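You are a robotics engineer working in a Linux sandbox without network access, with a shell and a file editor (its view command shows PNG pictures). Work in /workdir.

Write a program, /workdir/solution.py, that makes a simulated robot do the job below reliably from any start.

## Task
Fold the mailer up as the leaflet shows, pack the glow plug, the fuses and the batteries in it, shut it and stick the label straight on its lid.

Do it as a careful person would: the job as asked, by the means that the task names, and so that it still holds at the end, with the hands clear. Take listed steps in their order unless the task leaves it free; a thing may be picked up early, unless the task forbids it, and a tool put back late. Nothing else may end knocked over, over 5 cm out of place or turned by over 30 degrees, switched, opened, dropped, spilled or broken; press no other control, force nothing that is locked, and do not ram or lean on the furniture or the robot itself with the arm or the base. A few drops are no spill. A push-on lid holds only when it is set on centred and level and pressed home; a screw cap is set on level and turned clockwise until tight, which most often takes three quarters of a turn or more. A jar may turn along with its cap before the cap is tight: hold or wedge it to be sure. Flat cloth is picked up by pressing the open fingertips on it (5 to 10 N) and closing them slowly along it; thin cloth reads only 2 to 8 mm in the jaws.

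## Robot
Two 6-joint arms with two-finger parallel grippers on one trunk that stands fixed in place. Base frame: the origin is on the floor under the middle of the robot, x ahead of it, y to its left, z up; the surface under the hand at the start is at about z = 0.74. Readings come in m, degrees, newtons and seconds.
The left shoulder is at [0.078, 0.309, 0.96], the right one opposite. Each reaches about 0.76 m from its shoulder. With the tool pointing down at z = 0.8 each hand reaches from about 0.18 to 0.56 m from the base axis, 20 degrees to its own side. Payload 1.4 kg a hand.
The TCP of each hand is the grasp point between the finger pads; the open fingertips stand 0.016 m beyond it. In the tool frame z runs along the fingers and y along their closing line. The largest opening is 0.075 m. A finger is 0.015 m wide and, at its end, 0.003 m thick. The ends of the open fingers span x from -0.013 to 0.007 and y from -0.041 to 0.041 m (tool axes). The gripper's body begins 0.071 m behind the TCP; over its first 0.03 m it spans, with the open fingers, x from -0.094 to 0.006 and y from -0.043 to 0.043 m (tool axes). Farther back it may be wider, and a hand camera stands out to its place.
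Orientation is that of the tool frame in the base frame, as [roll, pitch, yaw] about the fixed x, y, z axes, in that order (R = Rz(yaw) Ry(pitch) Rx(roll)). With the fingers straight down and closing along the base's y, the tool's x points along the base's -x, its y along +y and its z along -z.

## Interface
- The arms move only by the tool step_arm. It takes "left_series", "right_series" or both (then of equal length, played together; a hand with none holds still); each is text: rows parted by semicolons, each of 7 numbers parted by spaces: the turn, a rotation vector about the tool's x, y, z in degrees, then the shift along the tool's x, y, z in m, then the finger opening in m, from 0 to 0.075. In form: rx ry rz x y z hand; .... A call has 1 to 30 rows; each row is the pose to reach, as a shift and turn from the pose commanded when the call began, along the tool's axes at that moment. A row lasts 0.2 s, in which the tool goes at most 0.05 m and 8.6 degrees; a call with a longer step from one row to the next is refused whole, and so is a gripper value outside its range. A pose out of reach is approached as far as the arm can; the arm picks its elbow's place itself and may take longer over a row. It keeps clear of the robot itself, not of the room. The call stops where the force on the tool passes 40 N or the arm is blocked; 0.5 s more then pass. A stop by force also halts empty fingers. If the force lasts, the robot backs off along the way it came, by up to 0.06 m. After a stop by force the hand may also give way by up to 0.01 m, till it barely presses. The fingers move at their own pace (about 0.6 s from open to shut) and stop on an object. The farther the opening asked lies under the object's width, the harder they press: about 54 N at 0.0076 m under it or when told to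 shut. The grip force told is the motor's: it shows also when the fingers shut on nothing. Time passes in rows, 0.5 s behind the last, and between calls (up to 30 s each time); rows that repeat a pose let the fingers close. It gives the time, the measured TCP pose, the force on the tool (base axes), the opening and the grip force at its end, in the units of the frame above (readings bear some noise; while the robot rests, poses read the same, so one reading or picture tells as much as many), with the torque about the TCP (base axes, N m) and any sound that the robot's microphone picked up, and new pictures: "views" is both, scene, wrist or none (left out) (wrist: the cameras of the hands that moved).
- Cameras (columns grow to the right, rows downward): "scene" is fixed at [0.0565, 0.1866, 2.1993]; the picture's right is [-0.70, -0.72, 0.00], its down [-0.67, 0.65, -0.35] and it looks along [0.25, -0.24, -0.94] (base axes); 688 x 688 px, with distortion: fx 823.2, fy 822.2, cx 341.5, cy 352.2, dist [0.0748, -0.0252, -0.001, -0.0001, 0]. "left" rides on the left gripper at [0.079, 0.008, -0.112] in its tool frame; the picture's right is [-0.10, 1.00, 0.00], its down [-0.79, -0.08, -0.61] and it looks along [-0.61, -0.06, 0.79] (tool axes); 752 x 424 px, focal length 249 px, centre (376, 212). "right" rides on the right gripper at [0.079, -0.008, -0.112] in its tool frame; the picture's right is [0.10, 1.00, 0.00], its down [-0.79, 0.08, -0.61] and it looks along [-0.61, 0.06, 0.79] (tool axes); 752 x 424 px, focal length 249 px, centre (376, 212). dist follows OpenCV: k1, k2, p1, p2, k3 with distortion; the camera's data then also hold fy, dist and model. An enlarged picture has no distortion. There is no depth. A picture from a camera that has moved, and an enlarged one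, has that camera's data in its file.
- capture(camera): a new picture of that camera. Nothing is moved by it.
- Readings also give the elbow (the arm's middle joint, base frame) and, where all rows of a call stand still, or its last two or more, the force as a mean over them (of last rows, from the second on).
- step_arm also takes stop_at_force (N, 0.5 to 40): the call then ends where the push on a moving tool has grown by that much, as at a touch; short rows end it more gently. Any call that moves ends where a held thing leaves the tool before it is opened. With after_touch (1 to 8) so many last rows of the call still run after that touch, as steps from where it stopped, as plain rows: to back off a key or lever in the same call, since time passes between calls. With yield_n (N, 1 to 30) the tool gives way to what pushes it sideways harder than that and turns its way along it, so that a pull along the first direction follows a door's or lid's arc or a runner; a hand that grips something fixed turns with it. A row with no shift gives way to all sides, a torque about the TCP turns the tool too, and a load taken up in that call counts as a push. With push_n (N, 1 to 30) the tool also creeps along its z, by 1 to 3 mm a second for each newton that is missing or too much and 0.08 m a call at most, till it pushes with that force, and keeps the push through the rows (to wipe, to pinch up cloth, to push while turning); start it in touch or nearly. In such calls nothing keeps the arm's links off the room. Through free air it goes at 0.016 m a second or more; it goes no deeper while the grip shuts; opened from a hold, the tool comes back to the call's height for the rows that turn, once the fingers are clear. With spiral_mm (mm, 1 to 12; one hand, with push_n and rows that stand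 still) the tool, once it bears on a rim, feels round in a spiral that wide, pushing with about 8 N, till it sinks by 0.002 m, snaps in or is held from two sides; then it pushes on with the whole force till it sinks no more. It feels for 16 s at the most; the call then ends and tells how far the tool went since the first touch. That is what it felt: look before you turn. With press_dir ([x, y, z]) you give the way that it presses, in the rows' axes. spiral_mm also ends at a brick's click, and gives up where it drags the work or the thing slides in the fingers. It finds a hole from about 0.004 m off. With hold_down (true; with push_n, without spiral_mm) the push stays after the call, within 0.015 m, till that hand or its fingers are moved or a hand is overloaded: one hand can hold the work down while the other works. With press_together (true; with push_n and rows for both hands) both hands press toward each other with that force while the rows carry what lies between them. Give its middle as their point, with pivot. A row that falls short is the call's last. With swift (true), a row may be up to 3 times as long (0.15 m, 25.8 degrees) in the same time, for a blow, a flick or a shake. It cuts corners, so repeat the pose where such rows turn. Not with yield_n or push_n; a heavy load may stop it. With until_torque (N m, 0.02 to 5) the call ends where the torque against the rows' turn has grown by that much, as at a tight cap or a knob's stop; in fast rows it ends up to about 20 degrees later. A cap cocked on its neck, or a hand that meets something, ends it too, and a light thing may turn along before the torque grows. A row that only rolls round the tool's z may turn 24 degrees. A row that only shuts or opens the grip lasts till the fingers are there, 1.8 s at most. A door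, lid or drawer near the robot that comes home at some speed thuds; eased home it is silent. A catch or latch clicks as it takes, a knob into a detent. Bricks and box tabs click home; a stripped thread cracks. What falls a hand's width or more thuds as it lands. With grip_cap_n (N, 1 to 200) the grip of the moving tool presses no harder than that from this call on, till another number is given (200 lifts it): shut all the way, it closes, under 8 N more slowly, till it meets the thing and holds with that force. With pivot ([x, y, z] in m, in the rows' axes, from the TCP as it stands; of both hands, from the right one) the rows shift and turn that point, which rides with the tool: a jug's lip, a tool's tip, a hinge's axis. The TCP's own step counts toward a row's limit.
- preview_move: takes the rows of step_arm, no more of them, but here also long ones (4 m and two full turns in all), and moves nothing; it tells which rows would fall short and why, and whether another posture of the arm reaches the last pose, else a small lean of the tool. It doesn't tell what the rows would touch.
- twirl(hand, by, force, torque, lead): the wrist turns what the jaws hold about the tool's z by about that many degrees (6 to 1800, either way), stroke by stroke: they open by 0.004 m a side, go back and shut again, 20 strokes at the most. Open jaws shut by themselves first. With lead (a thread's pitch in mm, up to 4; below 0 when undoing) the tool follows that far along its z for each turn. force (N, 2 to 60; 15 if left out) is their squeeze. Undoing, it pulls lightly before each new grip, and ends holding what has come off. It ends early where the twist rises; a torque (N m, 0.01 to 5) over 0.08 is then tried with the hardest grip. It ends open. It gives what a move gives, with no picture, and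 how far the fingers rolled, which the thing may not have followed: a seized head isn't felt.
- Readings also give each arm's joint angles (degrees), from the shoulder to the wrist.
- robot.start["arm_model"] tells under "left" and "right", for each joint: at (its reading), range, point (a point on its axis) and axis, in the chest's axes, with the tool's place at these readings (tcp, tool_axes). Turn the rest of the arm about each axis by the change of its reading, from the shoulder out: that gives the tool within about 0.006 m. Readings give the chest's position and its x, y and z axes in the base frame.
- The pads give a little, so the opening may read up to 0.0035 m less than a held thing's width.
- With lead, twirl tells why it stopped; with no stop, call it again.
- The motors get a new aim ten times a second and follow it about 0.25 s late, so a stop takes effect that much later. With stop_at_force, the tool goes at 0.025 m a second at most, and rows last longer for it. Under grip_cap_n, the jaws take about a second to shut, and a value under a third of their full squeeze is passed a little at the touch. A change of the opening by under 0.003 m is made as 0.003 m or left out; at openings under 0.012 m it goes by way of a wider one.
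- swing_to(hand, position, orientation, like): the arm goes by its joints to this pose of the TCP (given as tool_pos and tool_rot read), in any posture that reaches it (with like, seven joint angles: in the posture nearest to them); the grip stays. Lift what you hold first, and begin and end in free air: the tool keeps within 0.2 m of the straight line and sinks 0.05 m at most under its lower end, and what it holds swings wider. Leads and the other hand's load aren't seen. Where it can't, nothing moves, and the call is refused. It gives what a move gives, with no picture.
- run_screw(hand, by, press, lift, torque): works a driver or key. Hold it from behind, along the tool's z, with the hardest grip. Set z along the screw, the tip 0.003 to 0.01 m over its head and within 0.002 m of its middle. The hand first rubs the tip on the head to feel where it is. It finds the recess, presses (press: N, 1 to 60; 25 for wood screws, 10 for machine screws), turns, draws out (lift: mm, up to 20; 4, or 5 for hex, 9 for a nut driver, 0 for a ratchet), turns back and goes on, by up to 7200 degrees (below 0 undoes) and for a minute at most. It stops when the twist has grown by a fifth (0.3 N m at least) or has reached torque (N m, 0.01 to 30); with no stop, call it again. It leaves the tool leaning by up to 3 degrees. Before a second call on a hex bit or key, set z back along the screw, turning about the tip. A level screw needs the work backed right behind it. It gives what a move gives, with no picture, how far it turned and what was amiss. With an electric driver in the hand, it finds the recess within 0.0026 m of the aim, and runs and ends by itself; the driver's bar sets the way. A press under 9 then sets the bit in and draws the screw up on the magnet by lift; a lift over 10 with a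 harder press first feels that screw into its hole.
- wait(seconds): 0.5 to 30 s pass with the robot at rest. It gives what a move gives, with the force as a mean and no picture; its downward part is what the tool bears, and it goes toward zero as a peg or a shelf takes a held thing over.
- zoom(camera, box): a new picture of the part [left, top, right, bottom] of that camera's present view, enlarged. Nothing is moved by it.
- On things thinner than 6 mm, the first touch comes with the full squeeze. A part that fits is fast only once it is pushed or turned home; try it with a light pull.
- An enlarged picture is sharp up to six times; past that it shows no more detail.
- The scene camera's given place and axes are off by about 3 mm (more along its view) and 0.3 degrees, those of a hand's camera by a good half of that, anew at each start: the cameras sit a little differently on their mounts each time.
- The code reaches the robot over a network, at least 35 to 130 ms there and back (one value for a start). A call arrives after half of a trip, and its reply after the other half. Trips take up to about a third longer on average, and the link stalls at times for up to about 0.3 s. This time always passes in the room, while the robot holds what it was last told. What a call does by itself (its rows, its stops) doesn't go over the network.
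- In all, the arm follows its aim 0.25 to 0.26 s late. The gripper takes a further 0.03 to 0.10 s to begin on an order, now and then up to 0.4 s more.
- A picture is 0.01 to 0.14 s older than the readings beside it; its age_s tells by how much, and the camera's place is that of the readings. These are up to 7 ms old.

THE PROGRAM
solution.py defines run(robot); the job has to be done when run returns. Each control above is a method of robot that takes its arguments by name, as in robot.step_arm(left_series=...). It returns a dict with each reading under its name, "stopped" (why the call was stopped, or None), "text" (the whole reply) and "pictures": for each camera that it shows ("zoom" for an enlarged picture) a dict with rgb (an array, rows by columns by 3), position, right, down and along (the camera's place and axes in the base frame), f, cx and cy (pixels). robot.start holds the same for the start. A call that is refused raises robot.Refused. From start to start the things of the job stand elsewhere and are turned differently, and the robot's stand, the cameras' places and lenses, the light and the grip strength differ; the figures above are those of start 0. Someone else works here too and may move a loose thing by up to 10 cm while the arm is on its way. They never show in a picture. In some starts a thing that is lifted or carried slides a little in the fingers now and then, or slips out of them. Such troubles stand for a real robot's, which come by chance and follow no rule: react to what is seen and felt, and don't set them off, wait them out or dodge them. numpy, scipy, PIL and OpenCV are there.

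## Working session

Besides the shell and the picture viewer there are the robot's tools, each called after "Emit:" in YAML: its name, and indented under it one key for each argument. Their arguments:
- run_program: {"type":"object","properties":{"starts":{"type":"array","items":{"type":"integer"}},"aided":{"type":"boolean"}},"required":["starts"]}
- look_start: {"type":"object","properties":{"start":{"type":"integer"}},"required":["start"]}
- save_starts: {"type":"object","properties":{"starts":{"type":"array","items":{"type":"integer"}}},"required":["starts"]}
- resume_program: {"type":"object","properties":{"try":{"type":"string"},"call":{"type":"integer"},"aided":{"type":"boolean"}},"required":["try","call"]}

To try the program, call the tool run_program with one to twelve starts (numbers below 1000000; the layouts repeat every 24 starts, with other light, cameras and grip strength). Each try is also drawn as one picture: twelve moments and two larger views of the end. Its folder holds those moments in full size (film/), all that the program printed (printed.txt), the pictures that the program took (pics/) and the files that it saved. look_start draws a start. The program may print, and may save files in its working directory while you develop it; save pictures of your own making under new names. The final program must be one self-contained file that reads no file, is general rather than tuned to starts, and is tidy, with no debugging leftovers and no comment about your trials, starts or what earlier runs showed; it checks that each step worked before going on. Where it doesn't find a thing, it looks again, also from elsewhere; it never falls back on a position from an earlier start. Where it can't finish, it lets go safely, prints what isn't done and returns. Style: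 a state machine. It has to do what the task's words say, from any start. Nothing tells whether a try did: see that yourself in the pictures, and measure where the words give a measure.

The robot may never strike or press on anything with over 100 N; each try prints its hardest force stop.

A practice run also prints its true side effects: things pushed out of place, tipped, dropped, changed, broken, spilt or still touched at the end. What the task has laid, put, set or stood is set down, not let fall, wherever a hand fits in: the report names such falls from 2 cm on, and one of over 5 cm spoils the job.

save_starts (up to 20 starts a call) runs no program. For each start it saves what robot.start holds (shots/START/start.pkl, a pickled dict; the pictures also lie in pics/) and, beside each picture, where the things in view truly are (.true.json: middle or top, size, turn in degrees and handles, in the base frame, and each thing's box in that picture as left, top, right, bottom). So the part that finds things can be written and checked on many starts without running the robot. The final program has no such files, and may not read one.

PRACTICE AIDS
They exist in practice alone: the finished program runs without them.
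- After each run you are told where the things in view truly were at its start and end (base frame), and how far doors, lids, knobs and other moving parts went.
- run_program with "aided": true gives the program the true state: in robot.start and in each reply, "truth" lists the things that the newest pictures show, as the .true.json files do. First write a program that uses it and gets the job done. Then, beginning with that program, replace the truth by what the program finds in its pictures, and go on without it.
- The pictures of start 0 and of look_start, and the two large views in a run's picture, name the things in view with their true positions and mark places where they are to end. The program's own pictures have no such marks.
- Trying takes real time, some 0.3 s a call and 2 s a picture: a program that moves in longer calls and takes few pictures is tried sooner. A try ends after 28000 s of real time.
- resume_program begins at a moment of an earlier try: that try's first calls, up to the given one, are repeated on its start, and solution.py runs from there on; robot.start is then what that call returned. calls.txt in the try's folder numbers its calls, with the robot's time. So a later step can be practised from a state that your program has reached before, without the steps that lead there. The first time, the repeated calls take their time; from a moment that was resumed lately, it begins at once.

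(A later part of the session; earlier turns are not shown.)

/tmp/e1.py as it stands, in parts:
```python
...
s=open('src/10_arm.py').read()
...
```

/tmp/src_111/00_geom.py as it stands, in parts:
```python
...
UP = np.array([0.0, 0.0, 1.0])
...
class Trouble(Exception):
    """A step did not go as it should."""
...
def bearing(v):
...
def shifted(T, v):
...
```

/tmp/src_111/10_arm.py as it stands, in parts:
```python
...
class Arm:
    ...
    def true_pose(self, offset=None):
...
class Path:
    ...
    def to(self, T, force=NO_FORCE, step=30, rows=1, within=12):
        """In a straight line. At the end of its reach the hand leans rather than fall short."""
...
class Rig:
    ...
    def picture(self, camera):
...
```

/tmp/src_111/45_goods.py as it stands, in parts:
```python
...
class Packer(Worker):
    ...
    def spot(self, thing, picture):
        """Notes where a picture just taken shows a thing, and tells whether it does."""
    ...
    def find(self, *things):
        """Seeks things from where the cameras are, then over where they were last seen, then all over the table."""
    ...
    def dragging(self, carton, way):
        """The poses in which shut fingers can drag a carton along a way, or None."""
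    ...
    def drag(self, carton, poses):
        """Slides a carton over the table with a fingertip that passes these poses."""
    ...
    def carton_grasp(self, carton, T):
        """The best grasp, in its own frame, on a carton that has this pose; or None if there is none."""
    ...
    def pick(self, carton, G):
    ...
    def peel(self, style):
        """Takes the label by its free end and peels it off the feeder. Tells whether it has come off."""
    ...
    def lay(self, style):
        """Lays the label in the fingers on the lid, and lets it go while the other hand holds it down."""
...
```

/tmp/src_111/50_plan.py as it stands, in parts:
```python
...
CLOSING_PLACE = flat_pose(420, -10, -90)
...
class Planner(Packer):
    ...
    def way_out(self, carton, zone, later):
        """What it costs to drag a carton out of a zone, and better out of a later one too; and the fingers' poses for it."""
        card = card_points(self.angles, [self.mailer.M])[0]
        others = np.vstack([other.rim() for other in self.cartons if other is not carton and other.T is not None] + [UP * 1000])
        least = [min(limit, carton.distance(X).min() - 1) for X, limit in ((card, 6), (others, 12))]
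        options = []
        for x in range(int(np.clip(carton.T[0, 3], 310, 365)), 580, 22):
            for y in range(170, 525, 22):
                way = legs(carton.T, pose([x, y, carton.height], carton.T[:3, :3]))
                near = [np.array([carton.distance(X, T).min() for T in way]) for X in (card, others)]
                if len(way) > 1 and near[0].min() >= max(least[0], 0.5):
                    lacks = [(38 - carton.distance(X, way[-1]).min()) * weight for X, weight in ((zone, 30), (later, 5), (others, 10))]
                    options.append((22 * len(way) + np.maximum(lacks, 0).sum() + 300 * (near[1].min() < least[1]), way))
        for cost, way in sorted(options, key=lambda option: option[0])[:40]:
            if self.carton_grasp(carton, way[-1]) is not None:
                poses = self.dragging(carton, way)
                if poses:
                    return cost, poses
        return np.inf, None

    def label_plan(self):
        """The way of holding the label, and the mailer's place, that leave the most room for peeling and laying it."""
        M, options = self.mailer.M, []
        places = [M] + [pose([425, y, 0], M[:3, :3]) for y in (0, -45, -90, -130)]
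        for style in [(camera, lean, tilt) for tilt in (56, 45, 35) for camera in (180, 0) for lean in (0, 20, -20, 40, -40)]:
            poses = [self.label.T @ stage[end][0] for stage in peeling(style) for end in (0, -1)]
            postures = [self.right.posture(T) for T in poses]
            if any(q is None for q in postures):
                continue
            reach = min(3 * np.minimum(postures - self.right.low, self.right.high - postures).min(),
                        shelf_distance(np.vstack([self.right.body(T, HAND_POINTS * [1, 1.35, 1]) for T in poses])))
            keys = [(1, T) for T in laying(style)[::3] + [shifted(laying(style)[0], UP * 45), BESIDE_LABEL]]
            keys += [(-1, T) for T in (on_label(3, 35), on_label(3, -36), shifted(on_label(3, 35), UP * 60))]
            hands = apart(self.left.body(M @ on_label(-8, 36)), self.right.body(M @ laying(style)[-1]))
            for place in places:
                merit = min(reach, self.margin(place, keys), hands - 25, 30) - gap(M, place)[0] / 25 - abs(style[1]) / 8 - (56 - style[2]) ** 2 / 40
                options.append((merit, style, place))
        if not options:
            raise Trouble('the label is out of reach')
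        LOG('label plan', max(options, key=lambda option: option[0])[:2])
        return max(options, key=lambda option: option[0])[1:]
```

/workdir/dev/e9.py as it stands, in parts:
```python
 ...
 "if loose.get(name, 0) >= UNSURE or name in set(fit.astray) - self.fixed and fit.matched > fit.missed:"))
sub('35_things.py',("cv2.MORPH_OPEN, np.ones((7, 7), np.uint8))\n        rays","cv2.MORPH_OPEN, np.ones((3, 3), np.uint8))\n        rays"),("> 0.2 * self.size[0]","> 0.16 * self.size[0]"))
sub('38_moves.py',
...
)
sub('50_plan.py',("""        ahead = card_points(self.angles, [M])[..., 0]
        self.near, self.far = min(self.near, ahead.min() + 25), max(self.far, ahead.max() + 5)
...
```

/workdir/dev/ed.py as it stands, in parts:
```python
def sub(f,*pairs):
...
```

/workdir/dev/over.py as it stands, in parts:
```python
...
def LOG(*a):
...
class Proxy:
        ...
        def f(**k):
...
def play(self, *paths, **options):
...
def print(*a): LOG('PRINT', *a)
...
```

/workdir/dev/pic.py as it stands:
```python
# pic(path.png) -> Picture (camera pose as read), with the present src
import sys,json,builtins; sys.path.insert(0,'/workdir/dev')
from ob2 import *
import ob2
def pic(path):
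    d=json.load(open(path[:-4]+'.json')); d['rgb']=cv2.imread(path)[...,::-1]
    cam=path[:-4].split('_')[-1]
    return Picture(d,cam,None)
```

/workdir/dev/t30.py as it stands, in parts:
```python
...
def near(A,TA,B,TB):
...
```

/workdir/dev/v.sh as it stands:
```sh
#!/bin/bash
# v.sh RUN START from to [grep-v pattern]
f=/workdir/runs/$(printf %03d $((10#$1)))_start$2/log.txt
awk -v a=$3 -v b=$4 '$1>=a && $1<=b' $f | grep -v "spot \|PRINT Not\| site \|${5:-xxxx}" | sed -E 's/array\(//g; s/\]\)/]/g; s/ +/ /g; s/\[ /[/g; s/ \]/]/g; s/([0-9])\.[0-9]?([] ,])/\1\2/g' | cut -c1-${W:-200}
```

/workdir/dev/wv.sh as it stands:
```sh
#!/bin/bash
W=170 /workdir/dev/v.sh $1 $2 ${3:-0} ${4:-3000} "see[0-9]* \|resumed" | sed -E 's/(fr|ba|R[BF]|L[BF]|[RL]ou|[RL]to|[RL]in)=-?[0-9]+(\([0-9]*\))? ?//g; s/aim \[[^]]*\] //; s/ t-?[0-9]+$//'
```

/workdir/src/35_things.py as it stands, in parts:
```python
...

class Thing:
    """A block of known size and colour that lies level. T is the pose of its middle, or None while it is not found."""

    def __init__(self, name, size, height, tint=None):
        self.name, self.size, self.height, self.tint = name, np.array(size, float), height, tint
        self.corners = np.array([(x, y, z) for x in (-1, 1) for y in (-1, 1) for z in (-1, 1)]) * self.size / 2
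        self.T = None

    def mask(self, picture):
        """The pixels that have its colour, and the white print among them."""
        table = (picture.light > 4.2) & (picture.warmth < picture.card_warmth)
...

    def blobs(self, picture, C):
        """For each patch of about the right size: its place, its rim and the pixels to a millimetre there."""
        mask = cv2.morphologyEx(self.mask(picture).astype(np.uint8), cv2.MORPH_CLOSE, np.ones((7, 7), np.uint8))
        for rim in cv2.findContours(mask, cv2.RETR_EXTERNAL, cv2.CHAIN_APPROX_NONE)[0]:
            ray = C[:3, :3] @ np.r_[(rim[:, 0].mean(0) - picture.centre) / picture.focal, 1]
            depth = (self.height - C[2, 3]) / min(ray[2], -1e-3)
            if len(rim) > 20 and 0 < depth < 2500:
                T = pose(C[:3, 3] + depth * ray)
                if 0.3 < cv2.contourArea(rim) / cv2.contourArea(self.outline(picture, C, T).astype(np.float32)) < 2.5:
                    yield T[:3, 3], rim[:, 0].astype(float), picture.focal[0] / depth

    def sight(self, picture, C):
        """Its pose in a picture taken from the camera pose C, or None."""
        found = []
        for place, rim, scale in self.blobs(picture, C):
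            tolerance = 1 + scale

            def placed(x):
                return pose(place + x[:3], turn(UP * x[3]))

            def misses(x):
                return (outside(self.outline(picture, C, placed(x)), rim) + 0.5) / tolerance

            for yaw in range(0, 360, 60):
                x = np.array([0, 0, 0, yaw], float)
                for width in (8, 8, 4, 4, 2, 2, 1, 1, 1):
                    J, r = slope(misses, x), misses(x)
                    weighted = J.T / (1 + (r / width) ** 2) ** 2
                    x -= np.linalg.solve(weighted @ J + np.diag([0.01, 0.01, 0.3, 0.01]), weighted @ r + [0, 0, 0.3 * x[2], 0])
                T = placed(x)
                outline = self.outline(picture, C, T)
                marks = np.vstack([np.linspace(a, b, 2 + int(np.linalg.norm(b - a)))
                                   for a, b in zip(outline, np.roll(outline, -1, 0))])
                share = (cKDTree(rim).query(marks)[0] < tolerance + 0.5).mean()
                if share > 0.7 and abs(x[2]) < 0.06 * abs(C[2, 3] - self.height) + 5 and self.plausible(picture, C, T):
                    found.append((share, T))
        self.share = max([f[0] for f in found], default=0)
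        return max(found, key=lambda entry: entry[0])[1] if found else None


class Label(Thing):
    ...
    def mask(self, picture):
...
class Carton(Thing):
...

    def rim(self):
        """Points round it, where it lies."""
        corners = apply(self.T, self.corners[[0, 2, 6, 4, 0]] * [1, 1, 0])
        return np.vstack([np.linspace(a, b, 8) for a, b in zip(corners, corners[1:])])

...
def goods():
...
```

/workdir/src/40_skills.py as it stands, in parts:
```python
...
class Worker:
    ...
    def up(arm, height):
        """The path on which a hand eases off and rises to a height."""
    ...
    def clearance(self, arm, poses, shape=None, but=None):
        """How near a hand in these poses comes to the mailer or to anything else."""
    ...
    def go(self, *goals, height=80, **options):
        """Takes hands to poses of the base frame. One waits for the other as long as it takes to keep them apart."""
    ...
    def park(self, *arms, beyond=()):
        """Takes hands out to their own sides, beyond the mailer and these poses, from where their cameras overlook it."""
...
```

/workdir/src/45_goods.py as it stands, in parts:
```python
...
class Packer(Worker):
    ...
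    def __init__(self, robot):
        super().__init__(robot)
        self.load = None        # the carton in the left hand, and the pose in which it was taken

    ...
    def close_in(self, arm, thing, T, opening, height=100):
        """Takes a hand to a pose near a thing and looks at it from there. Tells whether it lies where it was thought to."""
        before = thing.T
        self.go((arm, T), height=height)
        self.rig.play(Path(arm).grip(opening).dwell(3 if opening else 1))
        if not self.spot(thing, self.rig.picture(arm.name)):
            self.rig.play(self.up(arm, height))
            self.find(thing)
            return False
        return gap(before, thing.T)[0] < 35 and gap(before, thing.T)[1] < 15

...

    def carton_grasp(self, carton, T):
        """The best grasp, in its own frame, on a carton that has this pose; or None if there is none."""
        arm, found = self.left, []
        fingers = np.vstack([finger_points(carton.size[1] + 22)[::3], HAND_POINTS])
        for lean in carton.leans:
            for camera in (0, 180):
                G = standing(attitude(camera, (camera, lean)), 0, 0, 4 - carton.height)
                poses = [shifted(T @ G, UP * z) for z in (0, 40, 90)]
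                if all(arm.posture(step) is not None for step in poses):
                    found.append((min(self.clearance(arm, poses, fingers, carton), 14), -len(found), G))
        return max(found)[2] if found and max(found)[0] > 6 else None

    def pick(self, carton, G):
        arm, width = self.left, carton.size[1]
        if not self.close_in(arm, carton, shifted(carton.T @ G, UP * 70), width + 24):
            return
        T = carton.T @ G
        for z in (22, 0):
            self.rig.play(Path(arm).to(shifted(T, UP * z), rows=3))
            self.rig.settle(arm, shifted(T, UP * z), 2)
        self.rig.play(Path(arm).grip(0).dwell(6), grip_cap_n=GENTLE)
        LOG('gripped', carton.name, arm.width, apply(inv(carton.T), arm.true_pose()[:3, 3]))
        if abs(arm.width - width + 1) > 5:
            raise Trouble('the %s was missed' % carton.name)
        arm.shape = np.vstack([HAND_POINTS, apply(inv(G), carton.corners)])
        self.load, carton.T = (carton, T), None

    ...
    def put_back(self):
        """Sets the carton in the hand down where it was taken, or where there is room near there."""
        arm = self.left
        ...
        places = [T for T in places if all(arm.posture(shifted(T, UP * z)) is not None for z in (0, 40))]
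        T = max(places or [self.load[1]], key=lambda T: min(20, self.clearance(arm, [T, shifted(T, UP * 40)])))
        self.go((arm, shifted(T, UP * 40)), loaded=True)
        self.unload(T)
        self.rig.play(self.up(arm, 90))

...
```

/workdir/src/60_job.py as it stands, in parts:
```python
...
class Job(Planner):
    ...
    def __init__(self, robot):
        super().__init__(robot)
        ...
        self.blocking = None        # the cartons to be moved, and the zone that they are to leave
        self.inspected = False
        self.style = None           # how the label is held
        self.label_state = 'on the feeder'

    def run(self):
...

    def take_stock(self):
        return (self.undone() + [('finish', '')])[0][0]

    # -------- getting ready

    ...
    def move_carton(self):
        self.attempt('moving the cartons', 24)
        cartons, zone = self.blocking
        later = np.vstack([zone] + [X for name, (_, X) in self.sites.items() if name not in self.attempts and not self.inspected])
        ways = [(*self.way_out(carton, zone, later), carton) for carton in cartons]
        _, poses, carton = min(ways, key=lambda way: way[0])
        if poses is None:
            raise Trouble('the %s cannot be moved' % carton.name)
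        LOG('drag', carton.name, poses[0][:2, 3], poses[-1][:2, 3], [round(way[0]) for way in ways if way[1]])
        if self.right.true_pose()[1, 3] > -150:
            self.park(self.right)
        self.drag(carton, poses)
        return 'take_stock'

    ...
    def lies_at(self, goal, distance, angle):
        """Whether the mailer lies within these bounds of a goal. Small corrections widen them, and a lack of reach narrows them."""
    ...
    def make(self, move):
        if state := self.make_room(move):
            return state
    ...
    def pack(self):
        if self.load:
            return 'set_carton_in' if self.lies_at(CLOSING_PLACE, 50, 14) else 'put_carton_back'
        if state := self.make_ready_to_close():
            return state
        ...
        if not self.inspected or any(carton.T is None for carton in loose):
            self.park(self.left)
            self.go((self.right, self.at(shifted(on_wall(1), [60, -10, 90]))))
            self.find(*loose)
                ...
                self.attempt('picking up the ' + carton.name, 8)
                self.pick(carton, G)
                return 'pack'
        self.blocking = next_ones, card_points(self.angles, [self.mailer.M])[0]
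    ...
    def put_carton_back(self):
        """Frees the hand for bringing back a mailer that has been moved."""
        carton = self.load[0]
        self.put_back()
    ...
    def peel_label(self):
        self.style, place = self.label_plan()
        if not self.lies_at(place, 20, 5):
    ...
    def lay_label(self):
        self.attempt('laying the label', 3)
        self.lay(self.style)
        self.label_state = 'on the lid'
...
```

Emit:
resume_program:
  try: "112_start122"
  call: 942
  aided: true

```text
start 122: the program ran to its end; ended at 1479 s after 69 calls; force stops 0; side effects: none; picture: runs/122_start122/film.png
truly, at the start (base frame, m): mailer middle [0.394, -0.058, 0.741], turned 161.0 degrees; glow plug middle [0.403, 0.253, 0.749], turned 15.0 degrees; mailer inside top [0.393, -0.062, 0.743], turned 161.0 degrees; fuses middle [0.613, 0.18, 0.748], turned -26.0 degrees; batteries middle [0.492, 0.097, 0.748], turned 112.0 degrees; label middle [0.308, -0.466, 0.815], turned -89.0 degrees; mailer lid middle [0.338, -0.218, 0.741], turned to -0.0 degrees (shut 90.0, open 0.0); mailer back wall middle [0.366, -0.139, 0.741], turned to -0.0 degrees (shut 90.0, open 0.0); mailer tuck flap middle [0.311, -0.294, 0.741], turned to -0.0 degrees (shut 90.0, open 0.0); mailer right lid wing middle [0.24, -0.185, 0.741], turned to 0.0 degrees (shut 90.0, open 0.0); mailer left lid wing middle [0.435, -0.253, 0.741], turned to 0.0 degrees (shut 90.0, open 0.0); mailer right back ear middle [0.258, -0.1, 0.741], turned to 0.0 degrees (shut 90.0, open 0.0); mailer left back ear middle [0.474, -0.176, 0.741], turned to 0.0 degrees (shut 90.0, open 0.0); mailer right outer wall middle [0.278, -0.018, 0.741], turned to -0.0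 degrees (shut 90.0, open 0.0); mailer left outer wall middle [0.51, -0.099, 0.741], turned to -0.0 degrees (shut 90.0, open 0.0); mailer right wall top middle [0.248, -0.007, 0.741], turned to 0.0 degrees (shut 90.0, open 0.0)
truly, at the end (base frame, m): mailer middle [0.429, 0.014, 0.741], turned -84.0 degrees; glow plug middle [0.408, 0.005, 0.752], turned -80.0 degrees; mailer inside top [0.433, 0.014, 0.743], turned -84.0 degrees; fuses middle [0.446, 0.048, 0.751], turned 6.0 degrees; batteries middle [0.452, -0.01, 0.751], turned -174.0 degrees; label middle [0.308, -0.466, 0.815], turned -89.0 degrees; label feeder middle [0.349, -0.465, 0.777], turned -89.0 degrees; mailer left wall top middle [0.419, 0.103, 0.8], turned to 80.6 degrees (shut 90.0, open 0.0); mailer left lid wing middle [0.459, 0.095, 0.856], turned to 100.2 degrees (shut 90.0, open 0.0); mailer right wall top middle [0.439, -0.076, 0.8], turned to 80.1 degrees (shut 90.0, open 0.0); mailer left front ear middle [0.388, 0.1, 0.769], turned to 89.5 degrees (shut 90.0, open 0.0); mailer left outer wall middle [0.419, 0.106, 0.771], turned to 89.6 degrees (shut 90.0, open 0.0); mailer right lid wing middle [0.475, -0.061, 0.856], turned to 97.2 degrees (shut 90.0, open 0.0); mailer left inner wall middle [0.419, 0.099, 0.772], turned to 98.6 degrees (shut 90.0, open 0.0); mailer right outer wall middle [0.439, -0.079, 0.771], turned to 89.6 degrees (shut 90.0, open 0.0); mailer right inner wall middle [0.438, -0.072, 0.772], turned to 99.1 degrees (shut 90.0, open 0.0)
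truly, parts that move: mailer lid turns from 90 (shut) to 0 (open) degrees: -0 at the start, -7.8 to 2 on the way, -1.2 at the end; mailer back wall turns from 90 (shut) to 0 (open) degrees: -0 at the start, -0 to 91 on the way, 89.1 at the end; mailer tuck flap turns from 90 (shut) to 0 (open) degrees: -0 at the start, -0 to 28.4 on the way, 26.5 at the end; mailer right lid wing turns from 90 (shut) to 0 (open) degrees: 0 at the start, 0 to 169.1 on the way, 97.2 at the end; mailer left lid wing turns from 90 (shut) to 0 (open) degrees: 0 at the start, 0 to 172 on the way, 100.2 at the end; mailer right back ear turns from 90 (shut) to 0 (open) degrees: 0 at the start, 0 to 89.5 on the way, 89.5 at the end; mailer left back ear turns from 90 (shut) to 0 (open) degrees: 0 at the start, 0 to 89.5 on the way, 89.5 at the end; mailer right outer wall turns from 90 (shut) to 0 (open) degrees: -0 at the start, -0 to 89.6 on the way, 89.6 at the end
```

```bash
cd /workdir && dev/wv.sh 122 122 | grep -v '!card\|pinched' | head -30; python3 dev/mk.py x24.py 112@122:take_stock906
```

```text
1399 touch right wing [-2 -5 -4] F [0 3 -0]
1401 stroke 78/75 off 1 push 1 out 0 r [95 19 114] F [1 4 -0] | Rwi=75 @428,13,-84
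1402 stroke 85/100 off 1 push 1 out -0 r [90 19 112] F [1 -0 2] | Rwi=81 @428,13,-84
1404 stroke 118/125 off 6 push 2 out -0 r [71 26 114] F [2 -4 0] | Rwi=114 @428,13,-84
1405 stroke 173/168 off 9 push 4 out 0 r [46 58 127] F [1 -3 1] | li=-8 fl=28 Rwi=168 @428,14,-84
1409 dwell r [45 59 127] F [0 -4 2] | li=-8 fl=28 Rwi=169 @428,14,-84
1423 -- fold_wings | li=-2 Rwi=97(97) @432,2,-85 @428,14,-84 t0 c976
1449 touch left wing [0 -5 -3] F [-0 5 -0]
1451 stroke 59/45 off 4 push 1 out 0 l [-105 40 119] F [-0 2 -0] | Lwi=50 @429,14,-84
1453 stroke 70/75 off 4 push 0 out 0 l [-99 32 120] F [0 3 -0] | Lwi=66 @429,14,-84
1454 stroke 88/100 off 1 push 1 out 1 l [-89 23 116] F [-2 0 2] | Lwi=82 @429,14,-84
1455 stroke 119/125 off 6 push 2 out 1 l [-65 27 115] F [-1 0 1] | Lwi=120 @429,14,-84
1457 stroke 165/168 off 2 push 3 out 0 l [-46 59 120] F [-0 -5 0] | li=-7 fl=26 Lwi=172 @429,14,-84
1458 stroke 166/168 off 1 push 3 out 0 l [-46 59 119] F [-1 -5 2] | li=-7 fl=26 Lwi=172 @429,14,-84
1461 dwell l [-47 60 119] F [-1 -4 2] | li=-7 fl=26 Lwi=172 @429,14,-84
1477 -- fold_wings | Lwi=100(100) @432,3,-85 @429,14,-84 t0 c1011
112_start122 state_122_13206_take_stock906.pkl
```

Emit:
resume_program:
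  try: "112_start122"
  call: 906
  aided: true

```text
start 122: the program ran to its end; ended at 1426 s after 69 calls; force stops 0; side effects: none; picture: runs/123_start122/film.png
truly, at the start (base frame, m): mailer middle [0.394, -0.058, 0.741], turned 161.0 degrees; glow plug middle [0.403, 0.253, 0.749], turned 15.0 degrees; mailer inside top [0.393, -0.062, 0.743], turned 161.0 degrees; fuses middle [0.613, 0.18, 0.748], turned -26.0 degrees; batteries middle [0.492, 0.097, 0.748], turned 112.0 degrees; label middle [0.308, -0.466, 0.815], turned -89.0 degrees; mailer lid middle [0.338, -0.218, 0.741], turned to -0.0 degrees (shut 90.0, open 0.0); mailer back wall middle [0.366, -0.139, 0.741], turned to -0.0 degrees (shut 90.0, open 0.0); mailer tuck flap middle [0.311, -0.294, 0.741], turned to -0.0 degrees (shut 90.0, open 0.0); mailer right lid wing middle [0.24, -0.185, 0.741], turned to 0.0 degrees (shut 90.0, open 0.0); mailer left lid wing middle [0.435, -0.253, 0.741], turned to 0.0 degrees (shut 90.0, open 0.0); mailer right back ear middle [0.258, -0.1, 0.741], turned to 0.0 degrees (shut 90.0, open 0.0); mailer left back ear middle [0.474, -0.176, 0.741], turned to 0.0 degrees (shut 90.0, open 0.0); mailer right outer wall middle [0.278, -0.018, 0.741], turned to -0.0 degrees (shut 90.0, open 0.0); mailer left outer wall middle [0.51, -0.099, 0.741], turned to -0.0 degrees (shut 90.0, open 0.0); mailer right wall top middle [0.248, -0.007, 0.741], turned to 0.0 degrees (shut 90.0, open 0.0)
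truly, at the end (base frame, m): mailer middle [0.422, 0.003, 0.741], turned -88.0 degrees; glow plug middle [0.4, -0.004, 0.752], turned -85.0 degrees; mailer inside top [0.426, 0.003, 0.743], turned -88.0 degrees; fuses middle [0.442, 0.035, 0.751], turned 1.0 degrees; batteries middle [0.443, -0.023, 0.751], turned -178.0 degrees; label middle [0.308, -0.466, 0.815], turned -89.0 degrees; label feeder middle [0.349, -0.465, 0.777], turned -89.0 degrees; mailer right wall top middle [0.425, -0.087, 0.8], turned to 80.1 degrees (shut 90.0, open 0.0); mailer left wall top middle [0.42, 0.093, 0.8], turned to 80.6 degrees (shut 90.0, open 0.0); mailer left lid wing middle [0.458, 0.083, 0.856], turned to 99.2 degrees (shut 90.0, open 0.0); mailer right lid wing middle [0.463, -0.074, 0.856], turned to 99.3 degrees (shut 90.0, open 0.0); mailer left front ear middle [0.388, 0.092, 0.769], turned to 89.5 degrees (shut 90.0, open 0.0); mailer right outer wall middle [0.425, -0.09, 0.771], turned to 89.6 degrees (shut 90.0, open 0.0); mailer left outer wall middle [0.42, 0.096, 0.771], turned to 89.6 degrees (shut 90.0, open 0.0); mailer right inner wall middle [0.425, -0.083, 0.772], turned to 99.1 degrees (shut 90.0, open 0.0); mailer left inner wall middle [0.42, 0.089, 0.772], turned to 98.6 degrees (shut 90.0, open 0.0)
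truly, parts that move: mailer lid turns from 90 (shut) to 0 (open) degrees: -0 at the start, -8.6 to -0 on the way, -1.1 at the end; mailer back wall turns from 90 (shut) to 0 (open) degrees: -0 at the start, -0 to 89.4 on the way, 89.1 at the end; mailer tuck flap turns from 90 (shut) to 0 (open) degrees: -0 at the start, -0 to 28.4 on the way, 28.4 at the end; mailer right lid wing turns from 90 (shut) to 0 (open) degrees: 0 at the start, 0 to 172 on the way, 99.3 at the end; mailer left lid wing turns from 90 (shut) to 0 (open) degrees: 0 at the start, 0 to 172 on the way, 99.2 at the end; mailer right back ear turns from 90 (shut) to 0 (open) degrees: 0 at the start, 0 to 89.5 on the way, 89.5 at the end; mailer left back ear turns from 90 (shut) to 0 (open) degrees: 0 at the start, 0 to 89.5 on the way, 89.5 at the end; mailer right outer wall turns from 90 (shut) to 0 (open) degrees: -0 at the start, -0 to 89.6 on the way, 89.6 at the end
```

```bash
cd /workdir && dev/wv.sh 123 122 | grep -v '!card\|pinched' | head -30
```

```text
1346 touch right wing [-1 -4 -5] F [1 4 -0]
1348 stroke 51/45 off 3 push 1 out 0 r [110 44 119] F [1 4 -0] | Rwi=28 @421,3,-88
1350 stroke 70/75 off 3 push 0 out 0 r [100 32 120] F [0 4 -0] | Rwi=60 @421,3,-88
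1351 stroke 88/100 off 4 push 1 out 0 r [88 28 118] F [1 1 2] | Rwi=77 @421,3,-88
1353 stroke 120/125 off 6 push 2 out 1 r [67 30 115] F [1 -3 0] | li=-2 Rwi=120 @421,3,-88
1354 stroke 166/168 off 6 push 3 out 1 r [43 59 123] F [2 -4 1] | li=-8 fl=28 Rwi=172 @421,3,-88
1358 dwell r [42 61 124] F [1 -4 2] | li=-9 fl=28 Rwi=172 @421,3,-88
1373 -- fold_wings | Rwi=99(99) @423,-7,-90 @421,3,-88 t0 c942
1397 touch left wing [2 -5 -2] F [-0 5 -1]
1399 stroke 60/45 off 3 push 1 out 0 l [-106 39 118] F [-1 3 0] | Lwi=48 @422,3,-88
1401 stroke 73/75 off 2 push 0 out 0 l [-97 30 118] F [-0 3 -0] | Lwi=69 @422,3,-88
1402 stroke 84/100 off 2 push 0 out 0 l [-90 27 116] F [-1 0 2] | Lwi=78 @422,3,-88
1403 stroke 121/125 off 5 push 2 out 1 l [-64 29 115] F [-1 -2 0] | Lwi=123 @422,3,-88
1405 stroke 166/168 off 3 push 2 out 0 l [-45 59 119] F [-2 -5 2] | li=-7 fl=28 Lwi=172 @422,3,-88
1409 dwell l [-44 59 118] F [-2 -4 2] | li=-7 fl=28 Lwi=172 @422,3,-88
1424 -- fold_wings | Lwi=99(99) @424,-8,-90 @422,3,-88 t0 c975
```

```bash
cd /workdir && cat > dev/t46.py <<'E'
import sys; sys.path.insert(0,'dev')
from pic import *
import builtins; print=builtins.print
np.set_printoptions(precision=1,suppress=True)
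out=[]
for n in ('729_left','748_left','755_left','764_left'):
    p=pic('runs/112_start126/pics/%s.png'%n)
    for c in goods():
        T=c.sight(p,p.pose); print(n,c.name,None if T is None else (T[:3,3],round(bearing(T[:3,0]))),round(c.share,2),len(list(c.blobs(p,p.pose))))
    m=goods()[0].mask(p); im=cv2.imread('runs/112_start126/pics/%s.png'%n); im2=im.copy(); im2[m]=(255,0,255)
    out.append(np.vstack([im[30:200,300:560],im2[30:200,300:560]]))
cv2.imwrite('dev/a.png',np.hstack(out))
E
python3 dev/t46.py
```

```text
729_left glow plug (array([551.1, 566.4,  11.6]), 153) 0.86 1
729_left fuses (array([516.6, 536.5,   8.7]), 64) 0.87 1
729_left batteries (array([427.6, 507.2,   7.2]), -22) 0.99 1
748_left glow plug None 0 1
748_left fuses (array([510.9, 410.8,   9.9]), 61) 1.0 1
748_left batteries None 0 1
755_left glow plug None 0 1
755_left fuses None 0 1
755_left batteries None 0 0
764_left glow plug None 0 1
764_left fuses None 0 1
764_left batteries None 0 0
```

View /workdir/dev/a.png

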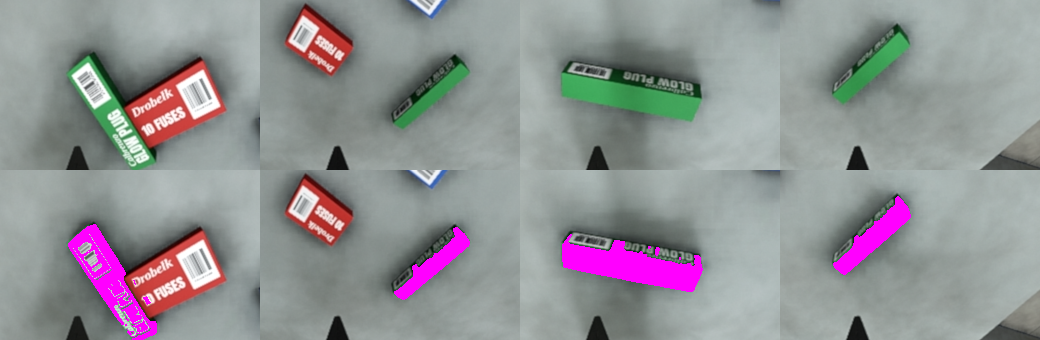

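```bash
cd /workdir && python3 - <<'E'
import sys; sys.path.insert(0,'dev')
from ed import *
sub('35_things.py',
("""        self.T = None

    def mask""","""        self.T = None
        self.overlooked = 0     # how often in a row a close look has failed to show it

    def mask"""),
("""    def blobs(self, picture, C):
        \"\"\"For each patch of about the right size: its place, its rim and the pixels to a millimetre there.\"\"\"
        mask = cv2.morphologyEx(self.mask(picture).astype(np.uint8), cv2.MORPH_CLOSE, np.ones((7, 7), np.uint8))
        for rim in cv2.findContours(mask, cv2.RETR_EXTERNAL, cv2.CHAIN_APPROX_NONE)[0]:
""","""    def blobs(self, picture, C, convex):
        \"\"\"For each patch of about the right size: its place, its rim and the pixels to a millimetre there.\"\"\"
        mask = cv2.morphologyEx(self.mask(picture).astype(np.uint8), cv2.MORPH_CLOSE, np.ones((7, 7), np.uint8))
        for rim in patches(mask) if convex else ():
            cv2.fillConvexPoly(mask, cv2.convexHull(rim), 1)
        for rim in patches(mask):
"""),
("""    def sight(self, picture, C):
        \"\"\"Its pose in a picture taken from the camera pose C, or None.\"\"\"
        found = []
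        for place, rim, scale in self.blobs(picture, C):""","""    def sight(self, picture, C, convex=False):
        \"\"\"Its pose in a picture taken from the camera pose C, or None.\"\"\"
        found = []
        for place, rim, scale in self.blobs(picture, C, convex):"""),
("""        self.share = max([f[0] for f in found], default=0)
""",""),
("""class Thing:""","""def patches(mask):
    return cv2.findContours(mask, cv2.RETR_EXTERNAL, cv2.CHAIN_APPROX_NONE)[0]


class Thing:"""),
("""    def rim(self):""","""    def sight(self, picture, C, convex=False):
        \"\"\"Print on a shaded face leaves bays in its patch; these are filled if it does not fit with them.\"\"\"
        T = super().sight(picture, C, convex)
        return super().sight(picture, C, True) if T is None else T

    def rim(self):"""))
sub('45_goods.py',
("""        if not self.spot(thing, self.rig.picture(arm.name)):
            self.rig.play(self.up(arm, height))
            self.find(thing)
            return False
        return gap""","""        thing.overlooked = 0 if self.spot(thing, self.rig.picture(arm.name)) else thing.overlooked + 1
        if thing.overlooked % 3:
            self.rig.play(self.up(arm, height))
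            self.find(thing)
            return False
        return gap"""),
("""Tells whether it lies where it was thought to.\"\"\"
        before = thing.T""","""Tells whether it lies where it was thought to.

        What twice shows only from further off is taken to lie where it shows from there.
        \"\"\"
        before = thing.T"""),
("""    def carton_grasp(self, carton, T):
        \"\"\"The best grasp, in its own frame, on a carton that has this pose; or None if there is none.\"\"\"""",
"""    def carton_grasp(self, carton, *places):
        \"\"\"The best grasp, in its own frame, on a carton in all of these poses; or None if there is none.\"\"\""""),
("poses = [shifted(T @ G, UP * z) for z in (0, 40, 90)]","poses = [shifted(T @ G, UP * z) for T in places for z in (0, 40, 90)]"),
("""    def pick(self, carton, G):
""","""    def pick(self, carton, G, rest):
        \"\"\"Takes hold of a carton. rest is the pose in which it is to be set down if it does not go into the mailer.\"\"\"
"""),
("self.load, carton.T = (carton, T), None","self.load, carton.T = (carton, rest @ G), None"),
("the carton in the left hand, and the pose in which it was taken","the carton in the left hand, and the hand's pose for setting it on the table"),
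("\"\"\"Sets the carton in the hand down where it was taken, or where there is room near there.\"\"\"","\"\"\"Sets the carton in the hand down on the table: at its place, or where there is room near it.\"\"\""),
("key=lambda T: min(20, self.clearance(arm, [T, shifted(T, UP * 40)])))\n        self.go((arm, shifted(T, UP * 40)), loaded=True)","key=lambda T: min(10, self.clearance(arm, [T, shifted(T, UP * 40)])))\n        self.go((arm, shifted(T, UP * 40)), height=48, loaded=True)"))
sub('50_plan.py',
("""        \"\"\"What it costs to drag a carton out of a zone, and better out of a later one too; and the fingers' poses for it.\"\"\"""",
"""        \"\"\"What it costs to get a carton out of a zone, and better out of a later one too; and the action that does it.

        It is dragged, or lifted if another one lies in its way.
        \"\"\""""),
("""                    options.append((22 * len(way) + np.maximum(lacks, 0).sum() + 300 * (near[1].min() < least[1]), way))
        for cost, way in sorted(options, key=lambda option: option[0])[:40]:
            if self.carton_grasp(carton, way[-1]) is not None:
                poses = self.dragging(carton, way)
                if poses:
                    return cost, poses
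        return np.inf, None""","""                    blocked = near[1].min() < least[1]
                    options.append((22 * len(way) + np.maximum(lacks, 0).sum() + 300 * blocked, blocked, way))
        for cost, blocked, way in sorted(options, key=lambda option: option[0])[:40]:
            if blocked and (G := self.carton_grasp(carton, carton.T, way[-1])) is not None:
                LOG('lift', carton.name, way[0][:2, 3], way[-1][:2, 3], round(cost))
                return cost, lambda: self.pick(carton, G, way[-1])
            if self.carton_grasp(carton, way[-1]) is not None and (poses := self.dragging(carton, way)):
                LOG('drag', carton.name, way[0][:2, 3], way[-1][:2, 3], round(cost), 'blocked' * int(blocked))
                return cost + 300 * blocked, lambda: self.drag(carton, poses)
        return np.inf, None"""),
("""    def label_plan(self):
        \"\"\"The way of holding the label, and the mailer's place, that leave the most room for peeling and laying it.\"\"\"""",
"""    def label_plan(self, tried):
        \"\"\"The way of holding the label, and the mailer's place, that leave the most room for peeling and laying it.

        The ways that have been tried in vain count for less.
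        \"\"\""""),
("options.append((merit, style, place))","options.append((merit - 3 * tried.count(style), style, place))"))
sub('60_job.py',
("""        ways = [(*self.way_out(carton, zone, later), carton) for carton in cartons]
        _, poses, carton = min(ways, key=lambda way: way[0])
        if poses is None:
            raise Trouble('the %s cannot be moved' % carton.name)
        LOG('drag', carton.name, poses[0][:2, 3], poses[-1][:2, 3], [round(way[0]) for way in ways if way[1]])
        if self.right.true_pose()[1, 3] > -150:
            self.park(self.right)
        self.drag(carton, poses)
        return 'take_stock'""","""        _, action = min([self.way_out(carton, zone, later) for carton in cartons], key=lambda way: way[0])
        if action is None:
            raise Trouble('the %s cannot be moved' % cartons[0].name)
        if self.right.true_pose()[1, 3] > -150:
            self.park(self.right)
        action()
        return 'take_stock'"""),
("""    def take_stock(self):
        return""","""    def take_stock(self):
        if self.load:
            return 'set_carton_in' if self.packing and self.lies_at(CLOSING_PLACE, 50, 14) else 'put_carton_back'
        return"""),
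("""        if self.load:
            return 'set_carton_in' if self.lies_at(CLOSING_PLACE, 50, 14) else 'put_carton_back'
        if state""","""        if state"""),
("""                self.pick(carton, G)
                return 'pack'""","""                self.packing = True
                self.pick(carton, G, carton.T)
                return 'take_stock'"""),
("""        cartons, zone = self.blocking
""","""        (cartons, zone), self.packing = self.blocking, False
"""),
("""        self.inspected = False
        self.style = None           # how the label is held
""","""        self.inspected = False
        self.packing = False        # whether a carton in the hand is on its way into the mailer
        self.styles = []            # the ways in which the label has been taken, the present one last
"""),
("""        \"\"\"Frees the hand for bringing back a mailer that has been moved.\"\"\"
""",""),
("""        self.style, place = self.label_plan()""","""        style, place = self.label_plan(self.styles)"""),
("""        self.park(self.left)
        if self.peel(self.style):""","""        self.styles.append(style)
        self.park(self.left)
        if self.peel(style):"""),
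("self.lay(self.style)","self.lay(self.styles[-1])"))
E
grep -n "defaults\|setdefault\|__dict__" dev/over.py | head; grep -n "share\|\.style\b" dev/*.py | grep -v "^dev/t[0-9]\|^dev/e[0-9]" | head; sed -n '/def clearance/,/def route/p' src/40_skills.py
```

```text
87:        if p.camera == 'scene': DEV.scene = Picture.__new__(Picture); DEV.scene.__dict__ = {k: getattr(p, k) for k in ('pose', 'focal', 'centre', 'distortion')}
137:    b = io.BytesIO(); Pk(b).dump((name, DEV.worker, DEV.n, DEV.k, DEV.scene.__dict__, DEV.truth))
146:        DEV.scene = Picture.__new__(Picture); DEV.scene.__dict__ = sc; DEV.truth = {**tr, **DEV.truth}; LOG('resumed', key, name)
147:        for k, v in dict(front_enough=70, wings_enough=86, leeway=1).items(): DEV.worker.__dict__.setdefault(k, v)
150:        for a in w.rig.arms.values(): a.__dict__.setdefault('shape', HAND_POINTS); a.low[2] = 34
dev/x6.py:14:        p=w.rig.picture('right');T=L.sight(p,w.mailer.camera(p));LOG('seen',None if T is None else (T[:3,3],bearing(T[:3,0])),L.share);TL('')
    def clearance(self, arm, poses, shape=None, but=None):
        """How near a hand in these poses comes to the mailer or to anything else."""
        X = np.vstack([arm.body(T, shape) for T in poses])
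        return min(self.room(X, but), card_distance(self.angles, apply(inv(self.mailer.M), X)))

    def other(self, arm):
        return self.left if arm is self.right else self.right

    def nearest_first(self):
        return (self.left, self.right) if self.mailer.M[1, 3] > 0 else (self.right, self.left)

    def route(self, arm, T, height=80, alone=True):
```

```bash
cd /workdir && sed -i 's/dict(front_enough=70, wings_enough=86, leeway=1).items(): DEV.worker.__dict__.setdefault(k, v)/dict(front_enough=70, wings_enough=86, leeway=1, packing=True, styles=[DEV.worker.__dict__.get("style")]).items(): DEV.worker.__dict__.setdefault(k, v)\n        for t in DEV.worker.things: t.__dict__.setdefault("overlooked", 0)/' dev/over.py && sed -i 's/,round(c.share,2),len(list(c.blobs(p,p.pose)))//' dev/t46.py && python3 dev/t46.py; cat dev/dryall.sh dev/drysum.sh; W=200 dev/v.sh 112 119 36 80 "see[0-9]* " | head -14;  W=200 dev/v.sh 112 119 205 240 "see[0-9]* "| head; W=200 dev/v.sh 112 127 935 1030 "see[0-9]* "
```

```text
729_left glow plug (array([551.1, 566.4,  11.6]), 153)
729_left fuses (array([516.6, 536.5,   8.7]), 64)
729_left batteries (array([427.6, 507.2,   7.2]), -22)
748_left glow plug (array([558.6, 554.7,  10. ]), -27)
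748_left fuses (array([510.9, 410.8,   9.9]), 61)
748_left batteries None
755_left glow plug (array([542.6, 549.8,  10.7]), -27)
755_left fuses None
755_left batteries None
764_left glow plug (array([550.5, 553.7,   8.5]), -27)
764_left fuses None
764_left batteries None
#!/bin/bash
cd /workdir; export OMP_NUM_THREADS=1 OPENBLAS_NUM_THREADS=1
L=${@:-$(seq 0 23)}
echo $L | tr ' ' '\n' | xargs -P2 -n1 python3 dev/dry.py
#!/bin/bash
for n in ${@:-$(seq 0 23)}; do f=/tmp/dry/start$n/log.txt
echo "L$n t=$(tail -1 $f | cut -c1-6) drags=$(grep -c ' drag ' $f) moves=$(grep -c ' move \[' $f) hands=$(grep '!hands' $f | awk '{print $3}' | sort -n | head -3 | tr '\n' ,) shelf=$(grep '!shelf' $f | awk '{print $3}' | sort -n | head -2| tr '\n' ,) $(grep -e TROUBLE -e TRACE -e Stopped $f | cut -c1-200 | sort -k2 -u | head -3)"
done
 37 -- move_carton | @463,-16,-81 @461,-16,-80 t0 c29
 37 drag batteries [608 212] [409 456] [733, 402]
 54 landed ([-4, 1, 6], [-2, 1, 16])
 57 STOPPED stopped in row 8 (left hand): the force on the tool passed its limit at 40 N (the readings are from after the stop); the commanded pose is now the measured one
 57 TROUBLE move_carton Trouble('stopped in row 8 (left hand): the force on the tool passed its limit at 40 N (the readings are from after the stop); the commanded pose is now the measured one') 
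 57 -- move_carton > recover | @463,-16,-81 @461,-16,-80 t0 c45
 69 RESYNC left 1 [0 -4 5]
 71 RESYNC right 1 [-0 -0 0]
 73 -- recover | @461,-17,-81 @461,-16,-80 t0 c60
 73 drag batteries [595 232] [409 456] [619, 380]
218 landed ([-2, 0, 0], [-0, 1, 16]) ([-5, -2, 0], [-0, -0, 11])
222 STOPPED stopped in row 16 (right hand): the force on the tool passed its limit at 40 N (the readings are from after the stop); the commanded pose is now the measured one
222 TROUBLE move_mailer Trouble('stopped in row 16 (right hand): the force on the tool passed its limit at 40 N (the readings are from after the stop); the commanded pose is now the measured one') 
222 -- move_mailer > recover | @395,77,-48 @387,76,-12 t0 c168
232 RESYNC left 1 [7 -1 1]
234 RESYNC right 1 [-2 -2 -2]
236 -- recover | @391,75,-13 @387,76,-12 t0 c183
236 move [390 74] -13 -> [405 80] 0.0
236 tracks ('left', [0, 248], [446, 316], [399, 321], 4, -178, 22) ('right', [112, -84], [480, -32], [511, -10], 4, -148, 22)
951 STOPPED stopped in row 6 (left hand): the arm was blocked; the commanded pose is now the measured one
951 TROUBLE move_carton Trouble('stopped in row 6 (left hand): the arm was blocked; the commanded pose is now the measured one') 
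951 -- move_carton > recover | Rto=88(80) Rin=92(99) @421,-9,-89 @430,-3,-89 t0 c619
964 RESYNC left 1 [0 -2 0]
966 RESYNC right 1 [-2 -1 -1]
968 -- recover > check_packing | Rto=88(80) Rin=92(99) Lto=88(80) @426,-11,-90 @430,-3,-89 t0 c633
977 inside [np.False_, np.False_, np.False_] None
977 -- check_packing | Rto=88(80) Rin=92(99) Lto=88(80) Lin=92(99) @426,-11,-90 @430,-3,-89 t0 c639
988 -- pack > move_carton | Rto=88(80) Rin=92(99) @426,-11,-90 @430,-3,-89 t0 c646
988 drag glow plug [734 389] [563 302] [220]
1008 landed ([-1 , 0, -3], [-5 , -0, 11])
1014 STOPPED stopped in row 19 (left hand): the arm was blocked; the commanded pose is now the measured one
1014 TROUBLE move_carton Trouble('stopped in row 19 (left hand): the arm was blocked; the commanded pose is now the measured one') 
1014 -- move_carton > recover | Rto=88(80) Rin=92(99) @426,-11,-90 @430,-3,-89 t0 c662
1027 RESYNC left 1 [-1 -2 0]
1029 RESYNC right 1 [-1 -0 -2]
```

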